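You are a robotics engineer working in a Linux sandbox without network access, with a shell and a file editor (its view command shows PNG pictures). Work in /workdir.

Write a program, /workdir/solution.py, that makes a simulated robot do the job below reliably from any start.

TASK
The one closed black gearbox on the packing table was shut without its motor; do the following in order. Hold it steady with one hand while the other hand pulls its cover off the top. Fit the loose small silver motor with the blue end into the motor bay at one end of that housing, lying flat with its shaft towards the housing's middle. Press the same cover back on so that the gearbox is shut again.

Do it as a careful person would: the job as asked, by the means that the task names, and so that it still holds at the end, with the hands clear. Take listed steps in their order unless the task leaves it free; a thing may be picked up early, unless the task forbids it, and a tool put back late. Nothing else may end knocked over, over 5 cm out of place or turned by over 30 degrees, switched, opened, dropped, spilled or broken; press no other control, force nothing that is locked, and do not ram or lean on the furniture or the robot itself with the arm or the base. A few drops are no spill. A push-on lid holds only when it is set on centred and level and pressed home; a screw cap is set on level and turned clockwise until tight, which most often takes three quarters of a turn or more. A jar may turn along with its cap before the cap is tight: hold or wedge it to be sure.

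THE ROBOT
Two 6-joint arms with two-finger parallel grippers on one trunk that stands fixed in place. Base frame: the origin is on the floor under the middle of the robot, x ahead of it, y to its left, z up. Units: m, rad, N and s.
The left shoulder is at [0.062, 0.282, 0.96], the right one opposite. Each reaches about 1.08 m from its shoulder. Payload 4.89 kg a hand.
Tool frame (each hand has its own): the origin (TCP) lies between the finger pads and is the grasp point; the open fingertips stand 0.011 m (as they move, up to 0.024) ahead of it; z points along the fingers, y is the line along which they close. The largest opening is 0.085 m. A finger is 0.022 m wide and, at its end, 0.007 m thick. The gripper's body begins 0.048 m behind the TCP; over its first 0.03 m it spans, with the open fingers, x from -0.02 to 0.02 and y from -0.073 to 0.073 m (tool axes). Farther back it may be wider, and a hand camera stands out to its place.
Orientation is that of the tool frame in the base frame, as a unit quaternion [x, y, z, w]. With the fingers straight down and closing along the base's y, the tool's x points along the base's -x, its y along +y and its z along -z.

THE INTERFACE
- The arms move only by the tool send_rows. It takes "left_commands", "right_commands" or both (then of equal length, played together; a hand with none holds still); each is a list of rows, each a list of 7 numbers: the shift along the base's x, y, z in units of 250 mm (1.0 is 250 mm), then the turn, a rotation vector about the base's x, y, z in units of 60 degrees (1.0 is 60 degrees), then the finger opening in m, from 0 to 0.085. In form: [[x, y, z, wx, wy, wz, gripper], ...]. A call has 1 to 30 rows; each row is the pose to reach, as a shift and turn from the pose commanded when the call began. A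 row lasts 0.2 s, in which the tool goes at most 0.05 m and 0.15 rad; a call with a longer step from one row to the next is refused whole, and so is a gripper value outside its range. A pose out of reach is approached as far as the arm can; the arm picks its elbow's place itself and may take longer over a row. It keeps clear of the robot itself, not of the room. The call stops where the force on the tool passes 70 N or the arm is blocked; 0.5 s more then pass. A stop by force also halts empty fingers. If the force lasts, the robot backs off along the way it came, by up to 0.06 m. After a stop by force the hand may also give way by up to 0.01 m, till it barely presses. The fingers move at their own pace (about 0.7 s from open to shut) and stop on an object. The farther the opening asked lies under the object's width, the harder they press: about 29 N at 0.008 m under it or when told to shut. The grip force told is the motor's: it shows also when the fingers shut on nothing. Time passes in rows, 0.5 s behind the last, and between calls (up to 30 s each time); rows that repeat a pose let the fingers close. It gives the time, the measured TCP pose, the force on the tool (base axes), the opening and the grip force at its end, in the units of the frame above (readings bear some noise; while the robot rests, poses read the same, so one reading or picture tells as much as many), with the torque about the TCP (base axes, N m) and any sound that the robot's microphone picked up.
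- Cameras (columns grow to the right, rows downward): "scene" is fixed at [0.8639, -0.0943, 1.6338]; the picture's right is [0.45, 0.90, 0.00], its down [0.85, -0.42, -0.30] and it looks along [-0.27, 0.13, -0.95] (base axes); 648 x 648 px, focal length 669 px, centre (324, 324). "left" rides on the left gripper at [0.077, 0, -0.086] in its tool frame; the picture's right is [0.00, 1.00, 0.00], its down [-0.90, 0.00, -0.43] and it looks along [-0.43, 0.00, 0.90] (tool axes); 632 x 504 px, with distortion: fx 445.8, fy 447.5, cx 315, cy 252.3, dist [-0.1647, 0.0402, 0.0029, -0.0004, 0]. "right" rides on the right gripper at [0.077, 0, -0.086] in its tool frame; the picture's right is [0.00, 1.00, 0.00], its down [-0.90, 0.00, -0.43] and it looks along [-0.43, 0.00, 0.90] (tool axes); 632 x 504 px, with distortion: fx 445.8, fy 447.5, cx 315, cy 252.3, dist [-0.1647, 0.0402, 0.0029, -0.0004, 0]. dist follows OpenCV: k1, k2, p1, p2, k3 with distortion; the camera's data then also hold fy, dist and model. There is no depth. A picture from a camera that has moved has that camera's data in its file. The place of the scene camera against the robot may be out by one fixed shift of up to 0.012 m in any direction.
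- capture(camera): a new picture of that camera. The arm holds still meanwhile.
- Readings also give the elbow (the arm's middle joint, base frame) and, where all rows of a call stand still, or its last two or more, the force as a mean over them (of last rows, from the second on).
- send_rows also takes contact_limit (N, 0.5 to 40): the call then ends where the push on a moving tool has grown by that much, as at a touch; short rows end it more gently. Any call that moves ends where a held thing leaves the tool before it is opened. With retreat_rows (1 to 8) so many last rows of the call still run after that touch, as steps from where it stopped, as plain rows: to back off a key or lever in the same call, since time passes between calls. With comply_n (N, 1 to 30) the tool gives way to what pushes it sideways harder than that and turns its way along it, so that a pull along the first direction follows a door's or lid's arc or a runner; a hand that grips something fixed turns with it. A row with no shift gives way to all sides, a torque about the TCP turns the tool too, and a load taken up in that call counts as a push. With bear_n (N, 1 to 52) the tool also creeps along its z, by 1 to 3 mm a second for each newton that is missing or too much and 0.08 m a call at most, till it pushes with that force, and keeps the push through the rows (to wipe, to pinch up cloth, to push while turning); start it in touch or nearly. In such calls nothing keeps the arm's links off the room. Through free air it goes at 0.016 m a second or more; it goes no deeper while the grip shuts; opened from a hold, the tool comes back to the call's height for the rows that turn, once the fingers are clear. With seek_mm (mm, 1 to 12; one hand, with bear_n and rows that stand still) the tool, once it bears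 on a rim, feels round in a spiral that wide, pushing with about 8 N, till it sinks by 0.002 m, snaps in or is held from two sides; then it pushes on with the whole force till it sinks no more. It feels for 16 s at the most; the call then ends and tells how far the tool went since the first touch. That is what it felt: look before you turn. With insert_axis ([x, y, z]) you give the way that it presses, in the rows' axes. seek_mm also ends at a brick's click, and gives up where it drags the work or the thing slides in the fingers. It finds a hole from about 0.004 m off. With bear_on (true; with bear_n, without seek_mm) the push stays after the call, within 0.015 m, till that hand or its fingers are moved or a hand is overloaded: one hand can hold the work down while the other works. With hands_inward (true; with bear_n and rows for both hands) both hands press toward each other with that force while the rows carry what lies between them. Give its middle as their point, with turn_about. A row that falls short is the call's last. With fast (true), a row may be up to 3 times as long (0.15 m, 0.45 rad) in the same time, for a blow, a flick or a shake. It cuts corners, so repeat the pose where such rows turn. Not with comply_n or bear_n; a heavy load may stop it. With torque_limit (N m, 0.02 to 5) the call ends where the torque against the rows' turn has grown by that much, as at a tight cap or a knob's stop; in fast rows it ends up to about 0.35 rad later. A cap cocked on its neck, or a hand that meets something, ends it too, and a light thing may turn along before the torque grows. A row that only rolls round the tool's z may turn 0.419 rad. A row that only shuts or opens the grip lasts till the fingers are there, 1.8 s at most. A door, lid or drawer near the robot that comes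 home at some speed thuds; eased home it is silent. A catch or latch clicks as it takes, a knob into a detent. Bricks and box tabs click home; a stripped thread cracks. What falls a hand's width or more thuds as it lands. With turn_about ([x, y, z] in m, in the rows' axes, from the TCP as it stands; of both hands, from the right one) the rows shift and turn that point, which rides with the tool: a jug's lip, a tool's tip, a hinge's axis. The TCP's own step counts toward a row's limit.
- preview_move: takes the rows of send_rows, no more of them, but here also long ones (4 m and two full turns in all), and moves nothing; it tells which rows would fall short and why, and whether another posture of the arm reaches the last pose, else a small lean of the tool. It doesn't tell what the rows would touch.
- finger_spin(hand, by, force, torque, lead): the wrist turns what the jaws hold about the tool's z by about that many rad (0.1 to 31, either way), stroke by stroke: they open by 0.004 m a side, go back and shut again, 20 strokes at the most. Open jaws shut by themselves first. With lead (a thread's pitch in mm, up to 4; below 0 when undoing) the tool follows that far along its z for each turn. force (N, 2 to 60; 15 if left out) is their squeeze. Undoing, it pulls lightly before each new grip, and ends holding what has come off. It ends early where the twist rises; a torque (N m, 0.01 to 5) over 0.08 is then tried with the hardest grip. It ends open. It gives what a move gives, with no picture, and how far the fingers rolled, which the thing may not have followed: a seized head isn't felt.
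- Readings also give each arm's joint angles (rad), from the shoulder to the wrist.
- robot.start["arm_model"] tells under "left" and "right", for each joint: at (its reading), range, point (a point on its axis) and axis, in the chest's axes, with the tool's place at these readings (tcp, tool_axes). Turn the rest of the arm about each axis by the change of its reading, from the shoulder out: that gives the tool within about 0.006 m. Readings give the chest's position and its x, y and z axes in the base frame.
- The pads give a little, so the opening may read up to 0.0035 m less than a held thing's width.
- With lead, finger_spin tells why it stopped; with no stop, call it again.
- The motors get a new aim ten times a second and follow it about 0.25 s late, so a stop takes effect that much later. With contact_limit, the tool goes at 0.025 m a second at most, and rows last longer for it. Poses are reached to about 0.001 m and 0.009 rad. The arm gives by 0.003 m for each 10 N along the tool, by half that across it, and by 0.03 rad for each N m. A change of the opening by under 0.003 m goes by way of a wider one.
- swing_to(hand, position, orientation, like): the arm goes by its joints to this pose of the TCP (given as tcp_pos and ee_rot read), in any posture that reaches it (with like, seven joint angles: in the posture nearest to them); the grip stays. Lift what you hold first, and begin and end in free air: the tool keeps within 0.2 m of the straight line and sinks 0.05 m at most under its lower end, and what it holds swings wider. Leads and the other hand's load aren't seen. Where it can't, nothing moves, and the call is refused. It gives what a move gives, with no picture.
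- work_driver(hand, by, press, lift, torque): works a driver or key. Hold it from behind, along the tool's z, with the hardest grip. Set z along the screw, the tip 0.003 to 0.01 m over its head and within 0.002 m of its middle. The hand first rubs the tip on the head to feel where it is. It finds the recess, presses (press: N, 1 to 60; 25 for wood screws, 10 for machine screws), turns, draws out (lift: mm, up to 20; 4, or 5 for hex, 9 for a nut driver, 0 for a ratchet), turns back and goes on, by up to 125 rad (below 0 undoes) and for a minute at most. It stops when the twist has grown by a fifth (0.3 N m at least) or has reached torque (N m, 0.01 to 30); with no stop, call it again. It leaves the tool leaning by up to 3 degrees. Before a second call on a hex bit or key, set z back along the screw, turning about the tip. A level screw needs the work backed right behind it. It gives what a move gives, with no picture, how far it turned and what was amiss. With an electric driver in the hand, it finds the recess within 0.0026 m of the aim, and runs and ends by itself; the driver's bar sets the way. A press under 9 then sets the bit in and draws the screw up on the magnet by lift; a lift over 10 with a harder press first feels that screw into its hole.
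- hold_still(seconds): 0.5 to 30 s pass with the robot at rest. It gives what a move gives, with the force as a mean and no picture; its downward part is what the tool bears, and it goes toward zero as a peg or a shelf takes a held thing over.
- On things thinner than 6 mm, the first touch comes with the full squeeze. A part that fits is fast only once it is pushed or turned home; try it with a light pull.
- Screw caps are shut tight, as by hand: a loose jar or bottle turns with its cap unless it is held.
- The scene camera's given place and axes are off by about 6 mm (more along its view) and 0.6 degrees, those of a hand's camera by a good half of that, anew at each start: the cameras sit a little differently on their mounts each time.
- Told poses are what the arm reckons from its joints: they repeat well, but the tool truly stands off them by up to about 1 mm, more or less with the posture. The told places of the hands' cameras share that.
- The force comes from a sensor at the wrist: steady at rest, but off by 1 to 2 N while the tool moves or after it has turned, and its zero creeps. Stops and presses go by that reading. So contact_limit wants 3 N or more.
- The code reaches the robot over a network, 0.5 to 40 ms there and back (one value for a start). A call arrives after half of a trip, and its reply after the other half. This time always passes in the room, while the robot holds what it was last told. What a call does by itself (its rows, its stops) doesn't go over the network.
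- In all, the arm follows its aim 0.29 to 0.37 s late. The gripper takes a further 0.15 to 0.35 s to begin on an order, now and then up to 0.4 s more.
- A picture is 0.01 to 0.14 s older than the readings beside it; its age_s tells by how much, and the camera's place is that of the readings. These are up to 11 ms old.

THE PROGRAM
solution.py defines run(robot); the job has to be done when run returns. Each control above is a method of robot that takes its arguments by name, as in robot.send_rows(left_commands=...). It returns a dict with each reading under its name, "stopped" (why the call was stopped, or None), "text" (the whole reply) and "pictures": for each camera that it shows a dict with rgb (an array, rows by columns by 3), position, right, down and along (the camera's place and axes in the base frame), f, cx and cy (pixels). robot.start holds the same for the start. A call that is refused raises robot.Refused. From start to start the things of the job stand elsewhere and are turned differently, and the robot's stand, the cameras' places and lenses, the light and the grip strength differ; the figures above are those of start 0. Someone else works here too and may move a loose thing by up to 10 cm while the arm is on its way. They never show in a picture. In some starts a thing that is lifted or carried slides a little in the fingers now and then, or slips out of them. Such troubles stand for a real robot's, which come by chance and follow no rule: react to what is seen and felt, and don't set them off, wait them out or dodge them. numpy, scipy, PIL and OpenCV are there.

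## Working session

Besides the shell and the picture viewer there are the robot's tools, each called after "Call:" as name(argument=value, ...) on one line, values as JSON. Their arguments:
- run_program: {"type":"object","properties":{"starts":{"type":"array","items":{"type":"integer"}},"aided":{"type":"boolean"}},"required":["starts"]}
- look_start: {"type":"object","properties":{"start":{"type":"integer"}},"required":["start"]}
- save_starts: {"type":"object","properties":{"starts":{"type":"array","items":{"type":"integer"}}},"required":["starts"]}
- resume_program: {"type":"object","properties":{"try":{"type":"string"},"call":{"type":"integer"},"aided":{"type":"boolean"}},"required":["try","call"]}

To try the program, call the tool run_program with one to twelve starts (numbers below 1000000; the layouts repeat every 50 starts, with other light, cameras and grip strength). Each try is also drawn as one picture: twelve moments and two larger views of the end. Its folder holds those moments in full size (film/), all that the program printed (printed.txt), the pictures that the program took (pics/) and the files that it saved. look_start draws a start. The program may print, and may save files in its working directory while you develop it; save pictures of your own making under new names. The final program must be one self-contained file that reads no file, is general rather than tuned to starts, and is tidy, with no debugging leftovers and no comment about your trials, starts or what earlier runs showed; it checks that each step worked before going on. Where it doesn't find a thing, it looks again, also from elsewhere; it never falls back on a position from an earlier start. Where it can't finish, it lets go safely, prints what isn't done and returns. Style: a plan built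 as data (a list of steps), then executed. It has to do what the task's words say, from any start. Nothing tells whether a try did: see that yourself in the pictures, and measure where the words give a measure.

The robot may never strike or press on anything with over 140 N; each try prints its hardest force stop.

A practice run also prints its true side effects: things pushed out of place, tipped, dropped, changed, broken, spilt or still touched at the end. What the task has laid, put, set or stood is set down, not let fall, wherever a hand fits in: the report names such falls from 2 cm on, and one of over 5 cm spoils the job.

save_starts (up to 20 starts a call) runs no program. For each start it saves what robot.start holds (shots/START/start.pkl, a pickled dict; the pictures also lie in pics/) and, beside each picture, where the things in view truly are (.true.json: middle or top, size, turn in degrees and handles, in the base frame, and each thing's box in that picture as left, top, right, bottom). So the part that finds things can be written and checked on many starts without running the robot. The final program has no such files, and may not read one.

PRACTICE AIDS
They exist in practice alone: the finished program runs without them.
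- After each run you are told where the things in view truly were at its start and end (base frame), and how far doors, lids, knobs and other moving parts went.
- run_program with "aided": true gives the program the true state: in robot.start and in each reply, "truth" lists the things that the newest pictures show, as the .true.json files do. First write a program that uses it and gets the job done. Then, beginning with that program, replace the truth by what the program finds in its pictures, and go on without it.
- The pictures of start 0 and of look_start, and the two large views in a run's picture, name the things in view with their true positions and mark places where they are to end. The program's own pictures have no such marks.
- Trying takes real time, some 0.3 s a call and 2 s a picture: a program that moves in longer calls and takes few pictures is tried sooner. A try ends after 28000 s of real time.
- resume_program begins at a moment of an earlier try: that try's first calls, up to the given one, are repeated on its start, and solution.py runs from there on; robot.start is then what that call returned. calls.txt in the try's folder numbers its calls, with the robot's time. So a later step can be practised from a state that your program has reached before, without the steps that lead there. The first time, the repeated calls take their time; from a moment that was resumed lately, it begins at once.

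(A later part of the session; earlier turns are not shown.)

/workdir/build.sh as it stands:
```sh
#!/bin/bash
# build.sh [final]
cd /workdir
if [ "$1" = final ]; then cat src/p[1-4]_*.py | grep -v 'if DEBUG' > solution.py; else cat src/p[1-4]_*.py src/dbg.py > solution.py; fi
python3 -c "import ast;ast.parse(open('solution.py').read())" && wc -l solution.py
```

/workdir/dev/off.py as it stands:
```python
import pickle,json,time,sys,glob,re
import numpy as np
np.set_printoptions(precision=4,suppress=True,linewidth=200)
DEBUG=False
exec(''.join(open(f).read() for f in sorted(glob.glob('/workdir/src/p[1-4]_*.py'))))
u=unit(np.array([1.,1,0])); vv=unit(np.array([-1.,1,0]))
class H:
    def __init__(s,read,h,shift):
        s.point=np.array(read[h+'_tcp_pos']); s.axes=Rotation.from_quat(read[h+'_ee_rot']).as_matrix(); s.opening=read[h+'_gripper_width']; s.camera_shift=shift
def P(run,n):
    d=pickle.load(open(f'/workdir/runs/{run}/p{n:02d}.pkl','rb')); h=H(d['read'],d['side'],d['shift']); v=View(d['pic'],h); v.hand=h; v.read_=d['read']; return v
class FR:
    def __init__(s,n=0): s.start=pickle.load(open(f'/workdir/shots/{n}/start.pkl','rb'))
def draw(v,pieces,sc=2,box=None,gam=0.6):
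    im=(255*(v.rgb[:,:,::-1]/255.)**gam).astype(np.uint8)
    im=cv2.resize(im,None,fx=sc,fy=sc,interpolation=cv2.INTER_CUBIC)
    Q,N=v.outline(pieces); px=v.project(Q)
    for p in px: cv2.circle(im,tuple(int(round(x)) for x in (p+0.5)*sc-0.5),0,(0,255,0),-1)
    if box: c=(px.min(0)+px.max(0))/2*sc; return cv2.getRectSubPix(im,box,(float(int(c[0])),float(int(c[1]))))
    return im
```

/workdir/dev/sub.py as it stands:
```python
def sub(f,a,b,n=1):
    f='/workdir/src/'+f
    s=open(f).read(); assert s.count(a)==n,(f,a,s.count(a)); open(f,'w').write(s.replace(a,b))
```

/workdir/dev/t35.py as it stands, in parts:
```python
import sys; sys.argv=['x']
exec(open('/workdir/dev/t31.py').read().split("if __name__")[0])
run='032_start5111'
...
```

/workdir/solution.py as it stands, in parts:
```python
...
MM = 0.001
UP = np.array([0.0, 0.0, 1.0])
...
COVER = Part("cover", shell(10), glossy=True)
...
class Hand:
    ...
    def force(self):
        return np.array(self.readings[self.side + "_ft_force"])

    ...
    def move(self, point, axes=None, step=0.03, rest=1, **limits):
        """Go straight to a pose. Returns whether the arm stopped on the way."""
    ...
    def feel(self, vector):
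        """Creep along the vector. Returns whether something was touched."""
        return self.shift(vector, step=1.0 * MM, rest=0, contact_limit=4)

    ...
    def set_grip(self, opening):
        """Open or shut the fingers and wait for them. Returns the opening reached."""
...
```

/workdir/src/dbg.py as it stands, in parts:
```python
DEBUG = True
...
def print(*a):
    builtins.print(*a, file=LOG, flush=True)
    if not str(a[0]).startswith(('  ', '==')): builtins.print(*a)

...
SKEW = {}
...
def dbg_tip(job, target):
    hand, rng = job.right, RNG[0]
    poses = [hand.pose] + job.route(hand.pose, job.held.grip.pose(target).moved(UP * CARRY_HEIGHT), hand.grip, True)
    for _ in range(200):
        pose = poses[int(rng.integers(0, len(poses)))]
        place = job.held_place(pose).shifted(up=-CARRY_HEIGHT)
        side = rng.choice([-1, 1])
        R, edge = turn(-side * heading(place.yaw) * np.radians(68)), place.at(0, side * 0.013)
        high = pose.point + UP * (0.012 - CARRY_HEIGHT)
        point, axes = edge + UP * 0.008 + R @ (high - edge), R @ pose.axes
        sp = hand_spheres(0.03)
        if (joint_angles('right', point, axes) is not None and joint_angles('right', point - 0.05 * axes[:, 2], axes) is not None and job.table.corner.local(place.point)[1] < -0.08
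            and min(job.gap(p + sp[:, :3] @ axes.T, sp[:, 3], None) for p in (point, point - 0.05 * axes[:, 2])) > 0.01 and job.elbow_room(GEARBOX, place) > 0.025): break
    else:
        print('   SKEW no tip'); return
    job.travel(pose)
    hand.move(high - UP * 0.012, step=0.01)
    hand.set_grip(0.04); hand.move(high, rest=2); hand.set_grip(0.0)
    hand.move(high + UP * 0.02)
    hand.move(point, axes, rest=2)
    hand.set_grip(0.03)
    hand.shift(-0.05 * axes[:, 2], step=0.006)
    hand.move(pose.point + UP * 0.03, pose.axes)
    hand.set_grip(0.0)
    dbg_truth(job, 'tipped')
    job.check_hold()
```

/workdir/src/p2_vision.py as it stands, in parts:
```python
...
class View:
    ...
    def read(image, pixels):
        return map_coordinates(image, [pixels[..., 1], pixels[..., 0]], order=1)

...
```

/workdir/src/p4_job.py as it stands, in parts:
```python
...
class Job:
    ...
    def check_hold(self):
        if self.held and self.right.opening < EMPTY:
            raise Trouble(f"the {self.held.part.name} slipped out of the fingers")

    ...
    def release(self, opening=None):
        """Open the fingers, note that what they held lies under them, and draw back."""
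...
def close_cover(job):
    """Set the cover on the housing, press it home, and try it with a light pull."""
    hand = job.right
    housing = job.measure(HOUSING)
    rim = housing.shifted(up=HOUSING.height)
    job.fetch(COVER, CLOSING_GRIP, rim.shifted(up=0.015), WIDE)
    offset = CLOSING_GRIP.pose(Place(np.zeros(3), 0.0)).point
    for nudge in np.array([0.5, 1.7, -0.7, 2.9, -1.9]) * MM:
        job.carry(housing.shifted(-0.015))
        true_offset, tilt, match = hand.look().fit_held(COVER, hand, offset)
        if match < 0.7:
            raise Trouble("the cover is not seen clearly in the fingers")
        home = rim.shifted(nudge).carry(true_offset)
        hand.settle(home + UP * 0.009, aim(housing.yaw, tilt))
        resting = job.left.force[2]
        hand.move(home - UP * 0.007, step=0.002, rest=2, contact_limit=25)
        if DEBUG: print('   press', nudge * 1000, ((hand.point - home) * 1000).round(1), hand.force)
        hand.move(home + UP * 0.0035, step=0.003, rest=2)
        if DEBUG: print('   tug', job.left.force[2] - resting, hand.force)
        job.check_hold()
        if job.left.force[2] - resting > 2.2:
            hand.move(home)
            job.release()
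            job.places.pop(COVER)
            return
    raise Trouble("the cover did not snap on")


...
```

Call:
run_program(starts=[5111,5434,5615], aided=true)

```text
start 5111: the program ran to its end; ended at 410 s after 250 calls; force stops 0; side effects: none; picture: runs/035_start5111/film.png
truly, at the start (base frame, m): closed gearbox middle [0.693, -0.056, 0.765], turned 45.0 degrees; toy motor middle [0.791, 0.056, 0.768], turned -129.0 degrees; motor bay top [0.666, -0.084, 0.762], turned 45.0 degrees; top left spares cabinet drawer middle [0.861, 0.148, 1.008], slid to 0.0 (shut 0.0, open 0.125); second left spares cabinet drawer middle [0.861, 0.148, 0.935], slid to 0.0 (shut 0.0, open 0.125); third left spares cabinet drawer middle [0.861, 0.148, 0.862], slid to 0.0 (shut 0.0, open 0.125); second second spares cabinet drawer middle [0.929, 0.079, 0.935], slid to 0.0 (shut 0.0, open 0.125); bottom left spares cabinet drawer middle [0.861, 0.148, 0.789], slid to 0.0 (shut 0.0, open 0.125); gearbox cover middle [0.693, -0.056, 0.776], turned 45.0 degrees; third second spares cabinet drawer middle [0.929, 0.079, 0.862], slid to 0.0 (shut 0.0, open 0.125); bottom second spares cabinet drawer middle [0.929, 0.079, 0.789], slid to 0.0 (shut 0.0, open 0.125)
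truly, at the end (base frame, m): closed gearbox middle [0.692, -0.055, 0.765], turned 45.0 degrees; toy motor middle [0.666, -0.082, 0.77], turned 46.0 degrees; motor bay top [0.665, -0.082, 0.762], turned 45.0 degrees; gearbox cover middle [0.692, -0.055, 0.776], turned 45.0 degrees; second left spares cabinet drawer middle [0.861, 0.148, 0.935], slid to 0.0 (shut 0.0, open 0.125); third left spares cabinet drawer middle [0.861, 0.148, 0.862], slid to 0.0 (shut 0.0, open 0.125); second second spares cabinet drawer middle [0.929, 0.079, 0.935], slid to 0.0 (shut 0.0, open 0.125); third second spares cabinet drawer middle [0.929, 0.079, 0.862], slid to 0.0 (shut 0.0, open 0.125); top left spares cabinet drawer middle [0.861, 0.148, 1.008], slid to 0.0 (shut 0.0, open 0.125); bottom left spares cabinet drawer middle [0.861, 0.148, 0.789], slid to 0.0 (shut 0.0, open 0.125); bottom second spares cabinet drawer middle [0.929, 0.079, 0.789], slid to 0.0 (shut 0.0, open 0.125); second third spares cabinet drawer middle [0.998, 0.011, 0.935], slid to 0.0 (shut 0.0, open 0.125); bottom right spares cabinet drawer middle [1.067, -0.058, 0.789], slid to 0.0 (shut 0.0, open 0.125)
truly, parts that move: top left spares cabinet drawer slides from 0 (shut) to 125 (open) mm: 0 at the start, 0 to 0 on the way, 0 at the end; second left spares cabinet drawer slides from 0 (shut) to 125 (open) mm: 0 at the start, 0 to 0 on the way, 0 at the end; third left spares cabinet drawer slides from 0 (shut) to 125 (open) mm: 0 at the start, 0 to 0 on the way, 0 at the end; second second spares cabinet drawer slides from 0 (shut) to 125 (open) mm: 0 at the start, 0 to 0 on the way, 0 at the end; bottom left spares cabinet drawer slides from 0 (shut) to 125 (open) mm: 0 at the start, 0 to 0 on the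 way, 0 at the end; third second spares cabinet drawer slides from 0 (shut) to 125 (open) mm: 0 at the start, 0 to 0 on the way, 0 at the end; bottom second spares cabinet drawer slides from 0 (shut) to 125 (open) mm: 0 at the start, 0 to 0 on the way, 0 at the end; second third spares cabinet drawer slides from 0 (shut) to 125 (open) mm: 0 at the start, 0 to 0 on the way, 0 at the end
Could not bring the gearbox to the holding hand: the gearbox slipped out of the fingers.
Could not bring the gearbox to the holding hand: the gearbox slipped out of the fingers.
Could not put the gearbox back: the gearbox slipped out of the fingers.
The motor is fitted and the gearbox is shut.

start 5434: the program ran to its end; ended at 444 s after 279 calls; force stops 0; side effects: none; picture: runs/035_start5434/film.png
truly, at the start (base frame, m): closed gearbox middle [0.914, -0.277, 0.765], turned 45.0 degrees; toy motor middle [0.952, -0.173, 0.768], turned 102.0 degrees; motor bay top [0.886, -0.304, 0.762], turned 45.0 degrees; top left spares cabinet drawer middle [0.896, 0.112, 1.008], slid to 0.0 (shut 0.0, open 0.125); second left spares cabinet drawer middle [0.896, 0.112, 0.935], slid to 0.0 (shut 0.0, open 0.125); third left spares cabinet drawer middle [0.896, 0.112, 0.862], slid to 0.0 (shut 0.0, open 0.125); gearbox cover middle [0.914, -0.277, 0.776], turned 45.0 degrees; top second spares cabinet drawer middle [0.965, 0.044, 1.008], slid to 0.0 (shut 0.0, open 0.125); second second spares cabinet drawer middle [0.965, 0.044, 0.935], slid to 0.0 (shut 0.0, open 0.125); bottom left spares cabinet drawer middle [0.896, 0.112, 0.789], slid to 0.0 (shut 0.0, open 0.125)
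truly, at the end (base frame, m): closed gearbox middle [0.916, -0.276, 0.765], turned 45.0 degrees; toy motor middle [0.889, -0.303, 0.77], turned 46.0 degrees; motor bay top [0.889, -0.303, 0.762], turned 45.0 degrees; gearbox cover middle [0.916, -0.276, 0.776], turned 45.0 degrees; second right spares cabinet drawer middle [1.102, -0.093, 0.935], slid to 0.0 (shut 0.0, open 0.125); third right spares cabinet drawer middle [1.102, -0.093, 0.862], slid to 0.0 (shut 0.0, open 0.125); top right spares cabinet drawer middle [1.102, -0.093, 1.008], slid to 0.0 (shut 0.0, open 0.125); second third spares cabinet drawer middle [1.033, -0.025, 0.935], slid to 0.0 (shut 0.0, open 0.125); toothed rack middle [1.005, -0.054, 0.775], turned -29.0 degrees; third third spares cabinet drawer middle [1.033, -0.025, 0.862], slid to 0.0 (shut 0.0, open 0.125); bottom right spares cabinet drawer middle [1.102, -0.093, 0.789], slid to 0.0 (shut 0.0, open 0.125); top third spares cabinet drawer middle [1.033, -0.025, 1.008], slid to 0.0 (shut 0.0, open 0.125); bottom third spares cabinet drawer middle [1.033, -0.025, 0.789], slid to 0.0 (shut 0.0, open 0.125); toothed rack middle [1.033, -0.031, 0.775], turned -52.0 degrees; second second spares cabinet drawer middle [0.965, 0.044, 0.935], slid to 0.0 (shut 0.0, open 0.125); third second spares cabinet drawer middle [0.965, 0.044, 0.862], slid to 0.0 (shut 0.0, open 0.125)
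truly, parts that move: top left spares cabinet drawer slides from 0 (shut) to 125 (open) mm: 0 at the start, 0 to 0 on the way, 0 at the end; second left spares cabinet drawer slides from 0 (shut) to 125 (open) mm: 0 at the start, 0 to 0 on the way, 0 at the end; third left spares cabinet drawer slides from 0 (shut) to 125 (open) mm: 0 at the start, 0 to 0 on the way, 0 at the end; top second spares cabinet drawer slides from 0 (shut) to 125 (open) mm: 0 at the start, 0 to 0 on the way, 0 at the end; second second spares cabinet drawer slides from 0 (shut) to 125 (open) mm: 0 at the start, 0 to 0 on the way, 0 at the end; bottom left spares cabinet drawer slides from 0 (shut) to 125 (open) mm: 0 at the start, 0 to 0 on the way, 0 at the end; third second spares cabinet drawer slides from 0 (shut) to 125 (open) mm: 0 at the start, 0 to 0 on the way, 0 at the end; bottom second spares cabinet drawer slides from 0 (shut) to 125 (open) mm: 0 at the start, 0 to 0 on the way, 0 at the end
Could not bring the gearbox to the holding hand: the gearbox slipped out of the fingers.
Could not bring the gearbox to the holding hand: the gearbox slipped out of the fingers.
Could not press the cover back on: the right hand was stopped on its way.
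Could not pull the cover off: the cover slipped out of the fingers.
Could not put the gearbox back: the gearbox slipped out of the fingers.
The motor is fitted and the gearbox is shut.

start 5615: the program ran to its end; ended at 426 s after 260 calls; force stops 0; side effects: none; picture: runs/035_start5615/film.png
truly, at the start (base frame, m): closed gearbox middle [0.711, -0.004, 0.765], turned 45.0 degrees; toy motor middle [0.604, 0.263, 0.768], turned -130.0 degrees; motor bay top [0.683, -0.031, 0.762], turned 45.0 degrees; gearbox cover middle [0.711, -0.004, 0.776], turned 45.0 degrees; top left spares cabinet drawer middle [0.896, 0.183, 1.008], slid to 0.0 (shut 0.0, open 0.125); second left spares cabinet drawer middle [0.896, 0.183, 0.935], slid to 0.0 (shut 0.0, open 0.125); third left spares cabinet drawer middle [0.896, 0.183, 0.862], slid to 0.0 (shut 0.0, open 0.125)
truly, at the end (base frame, m): closed gearbox middle [0.71, -0.004, 0.765], turned 45.0 degrees; toy motor middle [0.683, -0.031, 0.77], turned 45.0 degrees; motor bay top [0.682, -0.032, 0.762], turned 45.0 degrees; gearbox cover middle [0.71, -0.004, 0.776], turned 45.0 degrees; second left spares cabinet drawer middle [0.896, 0.183, 0.935], slid to 0.0 (shut 0.0, open 0.125); third left spares cabinet drawer middle [0.896, 0.183, 0.862], slid to 0.0 (shut 0.0, open 0.125); top left spares cabinet drawer middle [0.896, 0.183, 1.008], slid to 0.0 (shut 0.0, open 0.125); second second spares cabinet drawer middle [0.965, 0.114, 0.935], slid to 0.0 (shut 0.0, open 0.125); third second spares cabinet drawer middle [0.965, 0.114, 0.862], slid to 0.0 (shut 0.0, open 0.125); bottom left spares cabinet drawer middle [0.896, 0.183, 0.789], slid to 0.0 (shut 0.0, open 0.125);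 top second spares cabinet drawer middle [0.965, 0.114, 1.008], slid to 0.0 (shut 0.0, open 0.125); bottom second spares cabinet drawer middle [0.965, 0.114, 0.789], slid to 0.0 (shut 0.0, open 0.125); second third spares cabinet drawer middle [1.033, 0.046, 0.935], slid to 0.0 (shut 0.0, open 0.125); third third spares cabinet drawer middle [1.033, 0.046, 0.862], slid to 0.0 (shut 0.0, open 0.125); top third spares cabinet drawer middle [1.033, 0.046, 1.008], slid to 0.0 (shut 0.0, open 0.125); bottom third spares cabinet drawer middle [1.033, 0.046, 0.789], slid to 0.0 (shut 0.0, open 0.125)
truly, parts that move: top left spares cabinet drawer slides from 0 (shut) to 125 (open) mm: 0 at the start, 0 to 0 on the way, 0 at the end; second left spares cabinet drawer slides from 0 (shut) to 125 (open) mm: 0 at the start, 0 to 0 on the way, 0 at the end; third left spares cabinet drawer slides from 0 (shut) to 125 (open) mm: 0 at the start, 0 to 0 on the way, 0 at the end; bottom left spares cabinet drawer slides from 0 (shut) to 125 (open) mm: 0 at the start, 0 to 0 on the way, 0 at the end; second second spares cabinet drawer slides from 0 (shut) to 125 (open) mm: 0 at the start, 0 to 0 on the way, 0 at the end; top second spares cabinet drawer slides from 0 (shut) to 125 (open) mm: 0 at the start, 0 to 0 on the way, 0 at the end; third second spares cabinet drawer slides from 0 (shut) to 125 (open) mm: 0 at the start, 0 to 0 on the way, 0 at the end; bottom second spares cabinet drawer slides from 0 (shut) to 125 (open) mm: 0 at the start, 0 to 0 on the way, 0 at the end
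Could not bring the gearbox to the holding hand: the gearbox slipped out of the fingers.
Could not bring the gearbox to the holding hand: the gearbox slipped out of the fingers.
Could not put the gearbox back: the gearbox slipped out of the fingers.
The motor is fitted and the gearbox is shut.
```

```bash
cd /workdir && grep -h "TRUTH\|SKEW" runs/035_start*/log.txt | cut -c1-90; sed -n '/carry gearbox/,/TRUTH/p' runs/035_start5111/log.txt | head -8 | cut -c1-200;  sed -n '/== press the cover/,/== put the gearbox/p' runs/035_start5434/log.txt | grep -v cand | cut -c1-220 | head -60; sed -n 28,52p runs/035_start5111/calls.txt | tr '\n' ';' | sed 's/ s send_rows//g'
```

```text
   TRUTH tipped [('arbox', [0.637, 0.059, 0.765], 77.0, 0, [0.76, 0.771]), ('motor', [0.79
   TRUTH tipped [('arbox', [0.624, 0.072, 0.765], 79.0, 0, [0.76, 0.771]), ('motor', [0.79
   TRUTH tipped [('arbox', [0.632, 0.079, 0.765], 82.0, 0, [0.76, 0.771]), ('motor', [0.62
   TRUTH tipped [('arbox', [0.686, 0.079, 0.765], 113.0, 0, [0.76, 0.771]), ('motor', [0.9
   TRUTH tipped [('arbox', [0.64, 0.157, 0.765], 126.0, 0, [0.76, 0.771]), ('motor', [0.95
   TRUTH tipped [('arbox', [0.553, 0.146, 0.765], 113.0, 0, [0.76, 0.771]), ('motor', [0.6
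   TRUTH tipped [('arbox', [0.544, 0.143, 0.765], 117.0, 0, [0.76, 0.771]), ('motor', [0.6
   TRUTH tipped [('arbox', [0.645, 0.107, 0.765], 80.0, 0, [0.76, 0.771]), ('motor', [0.64
   carry gearbox
   picture 8 94.4
   TRUTH tipped [('arbox', [0.637, 0.059, 0.765], 77.0, 0, [0.76, 0.771]), ('motor', [0.791, 0.056, 0.768], -129.0, 0, [0.76, 0.775]), ('cover', [0.637, 0.059, 0.776], 77.0, 0, [0.771, 0.781])]
   carry gearbox
   picture 11 138.4
   TRUTH tipped [('arbox', [0.624, 0.072, 0.765], 79.0, 0, [0.76, 0.771]), ('motor', [0.791, 0.056, 0.768], -129.0, 0, [0.76, 0.775]), ('cover', [0.624, 0.072, 0.776], 79.0, 0, [0.771, 0.781])]
   carry gearbox
   >> 172.0 right stopped in row 6 (right hand): CONTACT's line [0.576  0.2505 0.7865] 0.026
== press the cover back on 285.2
   picture 22 286.7
   measure housing 1.0
   place housing [0.6031 0.2215 0.7599] 135.9 err [1.  0.3] -0.1 tilt 0 z 0.766
   picture 23 290.3
   place cover [0.5925 0.1411 0.7599] 136.0 err [0.4 0.3] -0.0 tilt 0 z 0.765
   grasp cover [0.    0.    0.    0.002 0.006 0.047] 0.026 err [ 0.     -0.0002  0.    ]
   carry cover
   picture 24 301.5
   held [ 0.6 -0.1 -3.5 -1.6  0.3] 1.0
   >> 305.6 right heard: snap [0.6029 0.2219 0.7999] 0.026
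   press 0.5 [ 0.3 -0.1  0.3] [-0.2 -3.  13.5]
   tug 2.2 [ 0.   0.3 -4.3]
   carry cover
Could not press the cover back on: the right hand was stopped on its way.
== pull the cover off 309.8
   carry cover
   >> 312.2 right stopped in row 4 (right hand): the held thing left the tool; the commanded pose is now the measured one [0.607  0.1875 0.8144] 0.0
Could not pull the cover off: the cover slipped out of the fingers.
== clear the work site 312.2
== bring the gearbox to the holding hand 316.8
== hold the housing 316.8
== pull the cover off 316.8
   picture 25 319.4
   open? 0.5859375 0.9706959706959707
   blue 0.0 [0.5024 0.0514 0.7719]
   grasp cover [0.    0.    0.038 0.002 0.006 0.045] 0.0199 err [-0.0003 -0.0002 -0.0001]
   >> 331.7 right heard: pop [0.5759 0.2485 0.8161] 0.0199
   pull [ 0.2  0.  -0.3] [ 0.1  0.3 -0.7] 0.0199 0.0199
   carry cover
   down cover -1.1
   picture 26 341.1
   place cover [0.5952 0.1387 0.7599] 136.0 err [-0.3  0.1] -0.0 tilt 0 z 0.765
== clear the motor bay 341.1
   picture 27 343.0
   blue 0.61 [0.6408 0.1836 0.7719]
== put the motor into its bay 343.0
   picture 28 344.4
   measure housing 0.99
   place housing [0.6047 0.2193 0.7599] 135.5 err [0.4 0. ] 0.5 tilt 1 z 0.766
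   picture 29 345.5
   measure housing 0.98
   place housing [0.6051 0.219  0.7599] 135.6 err [-0.1 -0.1] 0.6 tilt 1 z 0.766
== seat the motor 345.5
   picture 30 346.6
   measure housing 0.99
   place housing [0.6052 0.2191 0.7599] 135.5 err [0.6 0.5] 0.5 tilt 1 z 0.766
   >> 354.3 right stopped in row 11 (right hand): CONTACT's lin [0.6352 0.19   0.8011] 0.0
   motor top 0.017500000000000022
== press the cover back on 355.4
   picture 31 356.8
   measure housing 0.97
   place housing [0.605  0.2193 0.7599] 135.6 err [0.9 0.5] 0.6 tilt 1 z 0.766
   picture 32 360.6
   place cover [0.5946 0.1389 0.7599] 136.0 err [0.2 0.4] -0.0 tilt 0 z 0.765
   grasp cover [0.    0.    0.    0.002 0.006 0.047] 0.026 err [-0.0003  0.     -0.0002]
   carry cover
   picture 33 371.7
   held [-0.1 -0.3  0.4 -0.   0.2] 0.99
   >> 378.4 right heard: snap [0.605  0.2202 0.7956] 0.026
28 57.2;29 57.2 s capture;30 60.5;31 61.6;32 64.1;33 65.2;34 66.5;35 67.8;36 69.1;37 71.2;38 72.5;39 75.0;40 76.5;41 78.2;42 79.5;43 81.2;44 82.3;45 85.4;46 86.9;47 89.6;48 92.5;49 94.4;50 94.4 s capture;51 95.7;52 97.6;
```

```bash
cd /workdir && grep -h "tug\|press 0\|press [-12]" runs/0{28,29,30,33,34,35}_start*/log.txt | paste - - | cut -c1-130 | sort -k12 | awk '{print}' | head -40; cat > /tmp/patch.py <<'EOF'
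import sys; sys.path.insert(0,'/workdir/dev')
from sub import sub
J='p4_job.py'
sub(J,'''        hand.move(home + UP * 0.0035, step=0.003, rest=2)
        if DEBUG: print('   tug', job.left.force[2] - resting, hand.force)
        job.check_hold()
        if job.left.force[2] - resting > 2.2:
            hand.move(home)
            job.release()
            job.places.pop(COVER)
            return
''','''        for lift in np.array([3.0, 4.5, 6.0, 7.5]) * MM:
            hand.move(home + UP * lift, step=0.003, rest=2)
            if DEBUG: print('   tug', job.left.force[2] - resting, hand.force, lift)
            job.check_hold()
            if job.left.force[2] - resting > 2.5:
                hand.move(home)
                job.release()
                job.places.pop(COVER)
                return
''')
sub('dbg.py','''    hand.move(point, axes, rest=2)
    hand.set_grip(0.03)
''','''    hand.move(point, axes, rest=2)
    hand.feel(-UP * 0.014)
    print('   SKEW lean', hand.point - point)
    hand.set_grip(0.03)
''')
sub('dbg.py','np.radians(68)','np.radians(64)')
EOF
python3 /tmp/patch.py && ./build.sh && echo "CHAOS.update(tip=2, tip_home=1)" >> solution.py
```

```text
   press 0.5 [0.5 0.1 0.1] [-2.4 -3.7 12.6]	   tug 3.5 [-0.3 -0.8 -5.4]
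   press 0.5 [0.7 0.3 0.5] [-2.4 -4.1 13.2]	   tug 4.6 [ 0.  -0.6 -5.3]
   press 0.5 [0.7 0.4 0.1] [-1.9 -4.3 14.2]	   tug 5.0 [ 0.9 -0.2 -4.8]
   press 0.5 [1.  0.4 0.2] [-2.7 -2.9 13.3]	   tug 4.5 [ 0.9 -0.9 -4.7]
   press 0.5 [0.5 0.1 0.1] [-1.  -4.4 13.7]	   tug 3.5 [ 0.9 -1.2 -4.7]
   press 0.5 [ 0.4  0.5 -0.1] [-0.2 -3.1 12. ]	   tug 3.2 [-0.2 -1.2 -3.7]
   press 0.5 [ 0.2 -0.2  0.6] [ 0.6 -4.5 12.2]	   tug 3.4 [ 2.  -2.1 -4.1]
   press 0.5 [ 0.8 -0.3  0.2] [-3.4 -3.1 14. ]	   tug 3.5 [-0.1 -0.6 -3.2]
   press 0.5 [ 0.1  0.1 -0.1] [ 0.5 -2.8 13.2]	   tug 4.8 [ 1.2 -0.7 -4.6]
   press 0.5 [ 0.3 -0.1 -0.3] [ 0.4 -1.5 12.7]	   tug 4.800000000000001 [ 1.5 -1.1 -6.4]
   press 0.5 [ 0.4 -0.4 -1.2] [ 0.1 -3.6 12.2]	   tug 7.5 [ 3.6 -1.  -6.7]
   press 0.5 [ 0.3 -0.1  0.3] [-0.2 -3.  13.5]	   tug 2.2 [ 0.   0.3 -4.3]
   press 0.5 [ 0.3 -0.2  0.2] [-2.3 -2.7 13.3]	   tug 3.2 [ 0.1 -0.6 -5.2]
   press 0.5 [ 0.6 -0.1 -0.4] [-2.6 -2.3 12.5]	   tug 6.8999999999999995 [ 0.1 -1.5 -6.9]
   press 0.5 [ 0.5 -0.3  0.1] [-3.  -4.1 13.7]	   tug 7.0 [ 0.2 -1.4 -6.9]
   press 0.5 [ 0.9 -0.3  1.1] [-3.  -3.9 15.8]	   tug 4.1 [ 0.3 -2.4 -3.7]
   press 0.5 [ 0.8 -0.3 -0.3] [-1.5 -3.7 13.7]	   tug 4.6 [ 0.4 -1.8 -5.6]
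   press 0.5 [ 0.6 -0.2  0.1] [-2.6 -3.2 13.6]	   tug 5.300000000000001 [ 0.6 -1.2 -5. ]
   press 0.5 [ 0.3 -0.9  0.1] [-2.7 -2.7 12.7]	   tug 5.0 [ 0.7 -0.7 -6.5]
   press 0.5 [ 0.6 -0.3 -0.5] [-2.2 -2.6 11.2]	   tug 6.6 [ 1.2 -1.3 -7.3]
   press 0.5 [ 0.7 -0.5  0.3] [-0.6 -3.9 15.6]	   tug 3.6 [ 1.4 -1.  -3.6]
   press 0.5 [ 0.3 -0.3  0.1] [-0.1 -3.2 12.1]	   tug 4.0 [ 1.4 -1.2 -4.5]
   press 0.5 [ 0.2 -0.2 -0.4] [-1.2 -3.3 10.5]	   tug 5.3 [ 1.8 -1.7 -5.4]
   press 0.5 [ 0.6 -0.  -0.4] [-1.4 -3.2 11.9]	   tug 7.1 [ 2.3 -1.  -8.2]
   press 0.5 [0.6 0.2 0. ] [-2.2 -3.  12.9]	   tug 4.9 [-1.9  0.1 -5.8]
1576 solution.py
```

Call:
run_program(starts=[5615,5434], aided=true)

```text
start 5615: the program ran to its end; ended at 528 s after 284 calls; force stops 0; side effects: housing shut tipped; housing shut was pushed out of place; picture: runs/036_start5615/film.png
truly, at the start (base frame, m): closed gearbox middle [0.711, -0.004, 0.765], turned 45.0 degrees; toy motor middle [0.604, 0.263, 0.768], turned -130.0 degrees; motor bay top [0.683, -0.031, 0.762], turned 45.0 degrees; gearbox cover middle [0.711, -0.004, 0.776], turned 45.0 degrees; top left spares cabinet drawer middle [0.896, 0.183, 1.008], slid to 0.0 (shut 0.0, open 0.125); second left spares cabinet drawer middle [0.896, 0.183, 0.935], slid to 0.0 (shut 0.0, open 0.125); third left spares cabinet drawer middle [0.896, 0.183, 0.862], slid to 0.0 (shut 0.0, open 0.125)
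truly, at the end (base frame, m): closed gearbox middle [0.783, -0.023, 0.773], turned -45.0 degrees; toy motor middle [0.672, 0.095, 0.768], turned 135.0 degrees; motor bay top [0.753, 0.002, 0.773], turned -45.0 degrees; gearbox cover middle [0.791, -0.016, 0.773], turned -45.0 degrees; third second spares cabinet drawer middle [0.965, 0.114, 0.862], slid to 0.0 (shut 0.0, open 0.125); bottom second spares cabinet drawer middle [0.965, 0.114, 0.789], slid to 0.0 (shut 0.0, open 0.125); third left spares cabinet drawer middle [0.896, 0.183, 0.862], slid to 0.0 (shut 0.0, open 0.125); bottom left spares cabinet drawer middle [0.896, 0.183, 0.789], slid to 0.0 (shut 0.0, open 0.125); second second spares cabinet drawer middle [0.965, 0.114, 0.935], slid to 0.0 (shut 0.0, open 0.125); second left spares cabinet drawer middle [0.896, 0.183, 0.935], slid to 0.0 (shut 0.0, open 0.125); third third spares cabinet drawer middle [1.033, 0.046, 0.862], slid to 0.0 (shut 0.0, open 0.125); bottom third spares cabinet drawer middle [1.033, 0.046, 0.789], slid to 0.0 (shut 0.0, open 0.125); second third spares cabinet drawer middle [1.033, 0.046, 0.935], slid to 0.0 (shut 0.0, open 0.125); top second spares cabinet drawer middle [0.965, 0.114, 1.008], slid to 0.0 (shut 0.0, open 0.125); top left spares cabinet drawer middle [0.896, 0.183, 1.008], slid to 0.0 (shut 0.0, open 0.125); top third spares cabinet drawer middle [1.033, 0.046, 1.008], slid to 0.0 (shut 0.0, open 0.125)
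truly, parts that move: top left spares cabinet drawer slides from 0 (shut) to 125 (open) mm: 0 at the start, 0 to 0 on the way, 0 at the end; second left spares cabinet drawer slides from 0 (shut) to 125 (open) mm: 0 at the start, 0 to 0 on the way, 0 at the end; third left spares cabinet drawer slides from 0 (shut) to 125 (open) mm: 0 at the start, 0 to 0 on the way, 0 at the end; bottom left spares cabinet drawer slides from 0 (shut) to 125 (open) mm: 0 at the start, 0 to 0 on the way, 0 at the end; second second spares cabinet drawer slides from 0 (shut) to 125 (open) mm: 0 at the start, 0 to 0 on the way, 0 at the end; top second spares cabinet drawer slides from 0 (shut) to 125 (open) mm: 0 at the start, 0 to 0 on the way, 0 at the end; third second spares cabinet drawer slides from 0 (shut) to 125 (open) mm: 0 at the start, 0 to 0 on the way, 0 at the end; bottom second spares cabinet drawer slides from 0 (shut) to 125 (open) mm: 0 at the start, 0 to 0 on the way, 0 at the end
Could not bring the gearbox to the holding hand: the gearbox slipped out of the fingers.
Could not bring the gearbox to the holding hand: it is not seen on which side the tipped gearbox has its base.
Could not bring the gearbox to the holding hand: it is not seen on which side the tipped gearbox has its base.
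Could not bring the gearbox to the holding hand: it is not seen on which side the tipped gearbox has its base.
Could not bring the gearbox to the holding hand: it is not seen on which side the tipped gearbox has its base.
Could not bring the gearbox to the holding hand: it is not seen on which side the tipped gearbox has its base.
Could not bring the gearbox to the holding hand: it is not seen on which side the tipped gearbox has its base.
Could not bring the gearbox to the holding hand: it is not seen on which side the tipped gearbox has its base.
Could not bring the gearbox to the holding hand: it is not seen on which side the tipped gearbox has its base.
Could not bring the gearbox to the holding hand: it is not seen on which side the tipped gearbox has its base.
Could not bring the gearbox to the holding hand: it is not seen on which side the tipped gearbox has its base.
Could not bring the gearbox to the holding hand: it is not seen on which side the tipped gearbox has its base.
Not done: bring the gearbox to the holding hand, hold the housing, pull the cover off, clear the motor bay, put the motor into its bay, seat the motor, press the cover back on, put the gearbox back, withdraw the hand.

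start 5434: the program ran to its end; ended at 471 s after 260 calls; force stops 0; side effects: housing shut tipped; housing shut was pushed out of place; picture: runs/036_start5434/film.png
truly, at the start (base frame, m): closed gearbox middle [0.914, -0.277, 0.765], turned 45.0 degrees; toy motor middle [0.952, -0.173, 0.768], turned 102.0 degrees; motor bay top [0.886, -0.304, 0.762], turned 45.0 degrees; top left spares cabinet drawer middle [0.896, 0.112, 1.008], slid to 0.0 (shut 0.0, open 0.125); second left spares cabinet drawer middle [0.896, 0.112, 0.935], slid to 0.0 (shut 0.0, open 0.125); third left spares cabinet drawer middle [0.896, 0.112, 0.862], slid to 0.0 (shut 0.0, open 0.125); gearbox cover middle [0.914, -0.277, 0.776], turned 45.0 degrees; top second spares cabinet drawer middle [0.965, 0.044, 1.008], slid to 0.0 (shut 0.0, open 0.125); second second spares cabinet drawer middle [0.965, 0.044, 0.935], slid to 0.0 (shut 0.0, open 0.125); bottom left spares cabinet drawer middle [0.896, 0.112, 0.789], slid to 0.0 (shut 0.0, open 0.125)
truly, at the end (base frame, m): closed gearbox middle [0.672, 0.02, 0.773], turned -45.0 degrees; toy motor middle [0.952, -0.173, 0.768], turned 102.0 degrees; motor bay top [0.642, 0.045, 0.773], turned -45.0 degrees; gearbox cover middle [0.679, 0.027, 0.773], turned -45.0 degrees; third left spares cabinet drawer middle [0.896, 0.112, 0.862], slid to 0.0 (shut 0.0, open 0.125); bottom left spares cabinet drawer middle [0.896, 0.112, 0.789], slid to 0.0 (shut 0.0, open 0.125); second left spares cabinet drawer middle [0.896, 0.112, 0.935], slid to 0.0 (shut 0.0, open 0.125); top left spares cabinet drawer middle [0.896, 0.112, 1.008], slid to 0.0 (shut 0.0, open 0.125); third second spares cabinet drawer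 middle [0.965, 0.044, 0.862], slid to 0.0 (shut 0.0, open 0.125); bottom second spares cabinet drawer middle [0.965, 0.044, 0.789], slid to 0.0 (shut 0.0, open 0.125); second second spares cabinet drawer middle [0.965, 0.044, 0.935], slid to 0.0 (shut 0.0, open 0.125); top second spares cabinet drawer middle [0.965, 0.044, 1.008], slid to 0.0 (shut 0.0, open 0.125); third third spares cabinet drawer middle [1.033, -0.025, 0.862], slid to 0.0 (shut 0.0, open 0.125); bottom third spares cabinet drawer middle [1.033, -0.025, 0.789], slid to 0.0 (shut 0.0, open 0.125); second third spares cabinet drawer middle [1.033, -0.025, 0.935], slid to 0.0 (shut 0.0, open 0.125); top third spares cabinet drawer middle [1.033, -0.025, 1.008], slid to 0.0 (shut 0.0, open 0.125)
truly, parts that move: top left spares cabinet drawer slides from 0 (shut) to 125 (open) mm: 0 at the start, 0 to 0 on the way, 0 at the end; second left spares cabinet drawer slides from 0 (shut) to 125 (open) mm: 0 at the start, 0 to 0 on the way, 0 at the end; third left spares cabinet drawer slides from 0 (shut) to 125 (open) mm: 0 at the start, 0 to 0 on the way, 0 at the end; top second spares cabinet drawer slides from 0 (shut) to 125 (open) mm: 0 at the start, 0 to 0 on the way, 0 at the end; second second spares cabinet drawer slides from 0 (shut) to 125 (open) mm: 0 at the start, 0 to 0 on the way, 0 at the end; bottom left spares cabinet drawer slides from 0 (shut) to 125 (open) mm: 0 at the start, 0 to 0 on the way, 0 at the end; third second spares cabinet drawer slides from 0 (shut) to 125 (open) mm: 0 at the start, 0 to 0 on the way, 0 at the end; bottom second spares cabinet drawer slides from 0 (shut) to 125 (open) mm: 0 at the start, 0 to 0 on the way, 0 at the end
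Could not bring the gearbox to the holding hand: the gearbox slipped out of the fingers.
Could not bring the gearbox to the holding hand: it is not seen on which side the tipped gearbox has its base.
Could not bring the gearbox to the holding hand: it is not seen on which side the tipped gearbox has its base.
Could not bring the gearbox to the holding hand: it is not seen on which side the tipped gearbox has its base.
Could not bring the gearbox to the holding hand: it is not seen on which side the tipped gearbox has its base.
Could not bring the gearbox to the holding hand: it is not seen on which side the tipped gearbox has its base.
Could not bring the gearbox to the holding hand: it is not seen on which side the tipped gearbox has its base.
Could not bring the gearbox to the holding hand: it is not seen on which side the tipped gearbox has its base.
Could not bring the gearbox to the holding hand: it is not seen on which side the tipped gearbox has its base.
Could not bring the gearbox to the holding hand: it is not seen on which side the tipped gearbox has its base.
Could not bring the gearbox to the holding hand: it is not seen on which side the tipped gearbox has its base.
Could not bring the gearbox to the holding hand: it is not seen on which side the tipped gearbox has its base.
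Not done: bring the gearbox to the holding hand, hold the housing, pull the cover off, clear the motor bay, put the motor into its bay, seat the motor, press the cover back on, put the gearbox back, withdraw the hand.
```

```bash
cd /workdir && grep -h "TRUTH\|SKEW\|notch\|leaned\|tug\|grasp tip\|place tip" runs/036_start*/log.txt | cut -c1-120
```

```text
   SKEW lean [ 0.0006 -0.0005 -0.0071]
   TRUTH tipped [('arbox', [0.794, -0.106, 0.773], 75.0, 90, [0.76, 0.786]), ('motor', [0.952, -0.173, 0.768], 102.0, 0,
   place tipped gearbox [ 0.7899 -0.1096  0.7598] 255.0 err [-4.6  3.1] 180.0 tilt 90 z 0.773
   grasp tipped gearbox [0.    0.    0.    0.017 0.023 0.045] 0.0213 err [0.0001 0.0004 0.0001]
   notch 0.17706
   place tipped gearbox [0.6781 0.0207 0.7598] 135.7 err [-0.4  4.8] -179.3 tilt 90 z 0.773
   grasp tipped gearbox [0.    0.    0.    0.017 0.023 0.045] 0.0213 err [-0.0001  0.0004  0.0003]
   notch 0.05320718
   place tipped gearbox [0.6767 0.0219 0.7598] 135.6 err [2.  4.6] -179.4 tilt 90 z 0.773
   grasp tipped gearbox [0.    0.    0.    0.017 0.023 0.045] 0.0213 err [0.0006 0.0002 0.0001]
   notch 0.020724036
   place tipped gearbox [0.6742 0.0254 0.7598] 135.5 err [-0.2  4.7] -179.5 tilt 90 z 0.773
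   grasp tipped gearbox [0.    0.    0.    0.017 0.023 0.045] 0.0213 err [0.0006 0.0004 0.0002]
   notch 0.056811415
   place tipped gearbox [0.6748 0.024  0.7598] 495.6 err [-0.8  4.8] -179.4 tilt 90 z 0.773
   grasp tipped gearbox [0.    0.    0.    0.017 0.023 0.045] 0.0213 err [ 0.0005 -0.0001  0.0003]
   notch 0.04230024
   place tipped gearbox [0.6774 0.0214 0.7598] 495.5 err [1.4 4.8] -179.5 tilt 90 z 0.773
   grasp tipped gearbox [0.    0.    0.    0.017 0.023 0.045] 0.0213 err [-0.0003  0.0009  0.0005]
   notch 0.028744116
   place tipped gearbox [0.676  0.0232 0.7598] 135.7 err [2.  5.1] -179.3 tilt 90 z 0.773
   grasp tipped gearbox [0.    0.    0.    0.017 0.023 0.045] 0.0213 err [ 0.0006 -0.0009 -0.0001]
   notch 0.030647494
   place tipped gearbox [0.6731 0.0252 0.7598] 135.4 err [-0.8  5.2] -179.6 tilt 90 z 0.773
   grasp tipped gearbox [0.    0.    0.    0.017 0.023 0.045] 0.0213 err [ 0.0007 -0.0006 -0.0001]
   notch 0.03991032
   place tipped gearbox [0.6753 0.0238 0.7598] 135.5 err [-0.3  5. ] -179.5 tilt 90 z 0.773
   grasp tipped gearbox [0.    0.    0.    0.017 0.023 0.045] 0.0213 err [0.0001 0.     0.0004]
   notch 0.05068125
   place tipped gearbox [0.6752 0.0239 0.7598] 135.6 err [-0.5  5. ] -179.4 tilt 90 z 0.773
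   grasp tipped gearbox [0.    0.    0.    0.017 0.023 0.045] 0.0213 err [0.0002 0.0001 0.0001]
   notch 0.048507318
   place tipped gearbox [0.6783 0.0214 0.7598] 495.5 err [3.5 5.5] -179.5 tilt 90 z 0.773
   place tipped gearbox [0.6753 0.0232 0.7598] 135.7 err [0.  4.6] -179.3 tilt 90 z 0.773
   grasp tipped gearbox [0.    0.    0.    0.017 0.023 0.045] 0.0213 err [ 0.0001 -0.0002  0.0003]
   notch 0.043755468
   SKEW lean [ 0.0006  0.0003 -0.0072]
   TRUTH tipped [('arbox', [0.677, 0.029, 0.773], 54.0, 90, [0.76, 0.786]), ('motor', [0.672, 0.095, 0.768], 135.0, 0, [
   place tipped gearbox [0.6703 0.0333 0.7601] 233.4 err [-0.5  8. ] 179.4 tilt 90 z 0.773
   grasp tipped gearbox [0.    0.    0.    0.017 0.023 0.045] 0.0213 err [-0.0001 -0.0003  0.0003]
   notch 0.09420309
   place tipped gearbox [ 0.7859 -0.0193  0.7601] 134.6 err [-1.3  5.4] 179.6 tilt 90 z 0.773
   grasp tipped gearbox [0.    0.    0.    0.017 0.023 0.045] 0.0208 err [ 0.0003 -0.0002  0.0002]
   notch 0.050399307
   place tipped gearbox [ 0.7863 -0.02    0.7601] 134.5 err [-0.5  5.1] 179.5 tilt 90 z 0.773
   grasp tipped gearbox [0.    0.    0.    0.017 0.023 0.045] 0.0208 err [0.0002 0.0003 0.    ]
   notch 0.06557332
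   place tipped gearbox [ 0.787  -0.0195  0.7601] 134.9 err [-1.1  5.2] 179.9 tilt 90 z 0.773
   grasp tipped gearbox [0.    0.    0.    0.017 0.023 0.045] 0.0213 err [0.0001 0.     0.    ]
   notch 0.065039665
   place tipped gearbox [ 0.7844 -0.0177  0.7601] 134.9 err [-3.4  5.5] 179.9 tilt 90 z 0.773
   grasp tipped gearbox [0.    0.    0.    0.017 0.023 0.045] 0.0208 err [ 0.0004 -0.0003  0.0001]
   notch 0.08809419
   place tipped gearbox [ 0.7886 -0.0218  0.7601] 135.0 err [-1.1  4.8] 180.0 tilt 90 z 0.773
   grasp tipped gearbox [0.    0.    0.    0.017 0.023 0.045] 0.0213 err [-0.0003  0.0002 -0.0001]
   notch 0.050422262
   place tipped gearbox [ 0.7867 -0.0197  0.7601] 134.7 err [-1.2  4.9] 179.7 tilt 90 z 0.773
   grasp tipped gearbox [0.    0.    0.    0.017 0.023 0.045] 0.0213 err [0.     0.0002 0.0005]
   notch 0.050419763
   place tipped gearbox [ 0.7841 -0.0197  0.7601] 494.2 err [-2.3  2.4] -179.8 tilt 90 z 0.773
   place tipped gearbox [ 0.7867 -0.0192  0.7601] 134.1 err [-0.9  4.6] -179.9 tilt 90 z 0.773
   grasp tipped gearbox [0.    0.    0.    0.017 0.023 0.045] 0.0213 err [-0.0001 -0.0003  0.0003]
   notch 0.046420038
   place tipped gearbox [ 0.7861 -0.0202  0.7601] 134.7 err [-1.2  5.6] 179.7 tilt 90 z 0.773
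   grasp tipped gearbox [0.    0.    0.    0.017 0.023 0.045] 0.0213 err [ 0.0001 -0.0001  0.0004]
   notch 0.043167256
   place tipped gearbox [ 0.7871 -0.0198  0.7601] 134.6 err [-0.8  5.2] 179.6 tilt 90 z 0.773
   grasp tipped gearbox [0.    0.    0.    0.017 0.023 0.045] 0.0213 err [-0.0004 -0.0003  0.0003]
   notch 0.04058624
   place tipped gearbox [ 0.7867 -0.02    0.7601] 134.4 err [-0.2  5.5] 179.4 tilt 90 z 0.773
   grasp tipped gearbox [0.    0.    0.    0.017 0.023 0.045] 0.0213 err [-0.0002 -0.0002  0.0002]
   notch 0.048780542
```

```bash
cd /workdir && cat > dev/t36.py <<'EOF'
exec(open('/workdir/dev/off.py').read())
ims=[]
for run in ('036_start5434','036_start5615'):
    log=open(f'/workdir/runs/{run}/log.txt').read().split('\n'); n=0; got=0
    for i,l in enumerate(log):
        if l.startswith('   picture'): n=int(l.split()[1])
        if l.startswith('   notch') and got<2:
            got+=1; v=P(run,n); print(run,n,l)
            ims.append((255*(v.rgb[:260,156:476,::-1]/255.)**0.6).astype(np.uint8))
cv2.imwrite('/tmp/a.png',np.hstack(ims))
EOF
python3 dev/t36.py
```

```text
036_start5434 10    notch 0.17706
036_start5434 12    notch 0.05320718
036_start5615 17    notch 0.09420309
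036_start5615 19    notch 0.050399307
```

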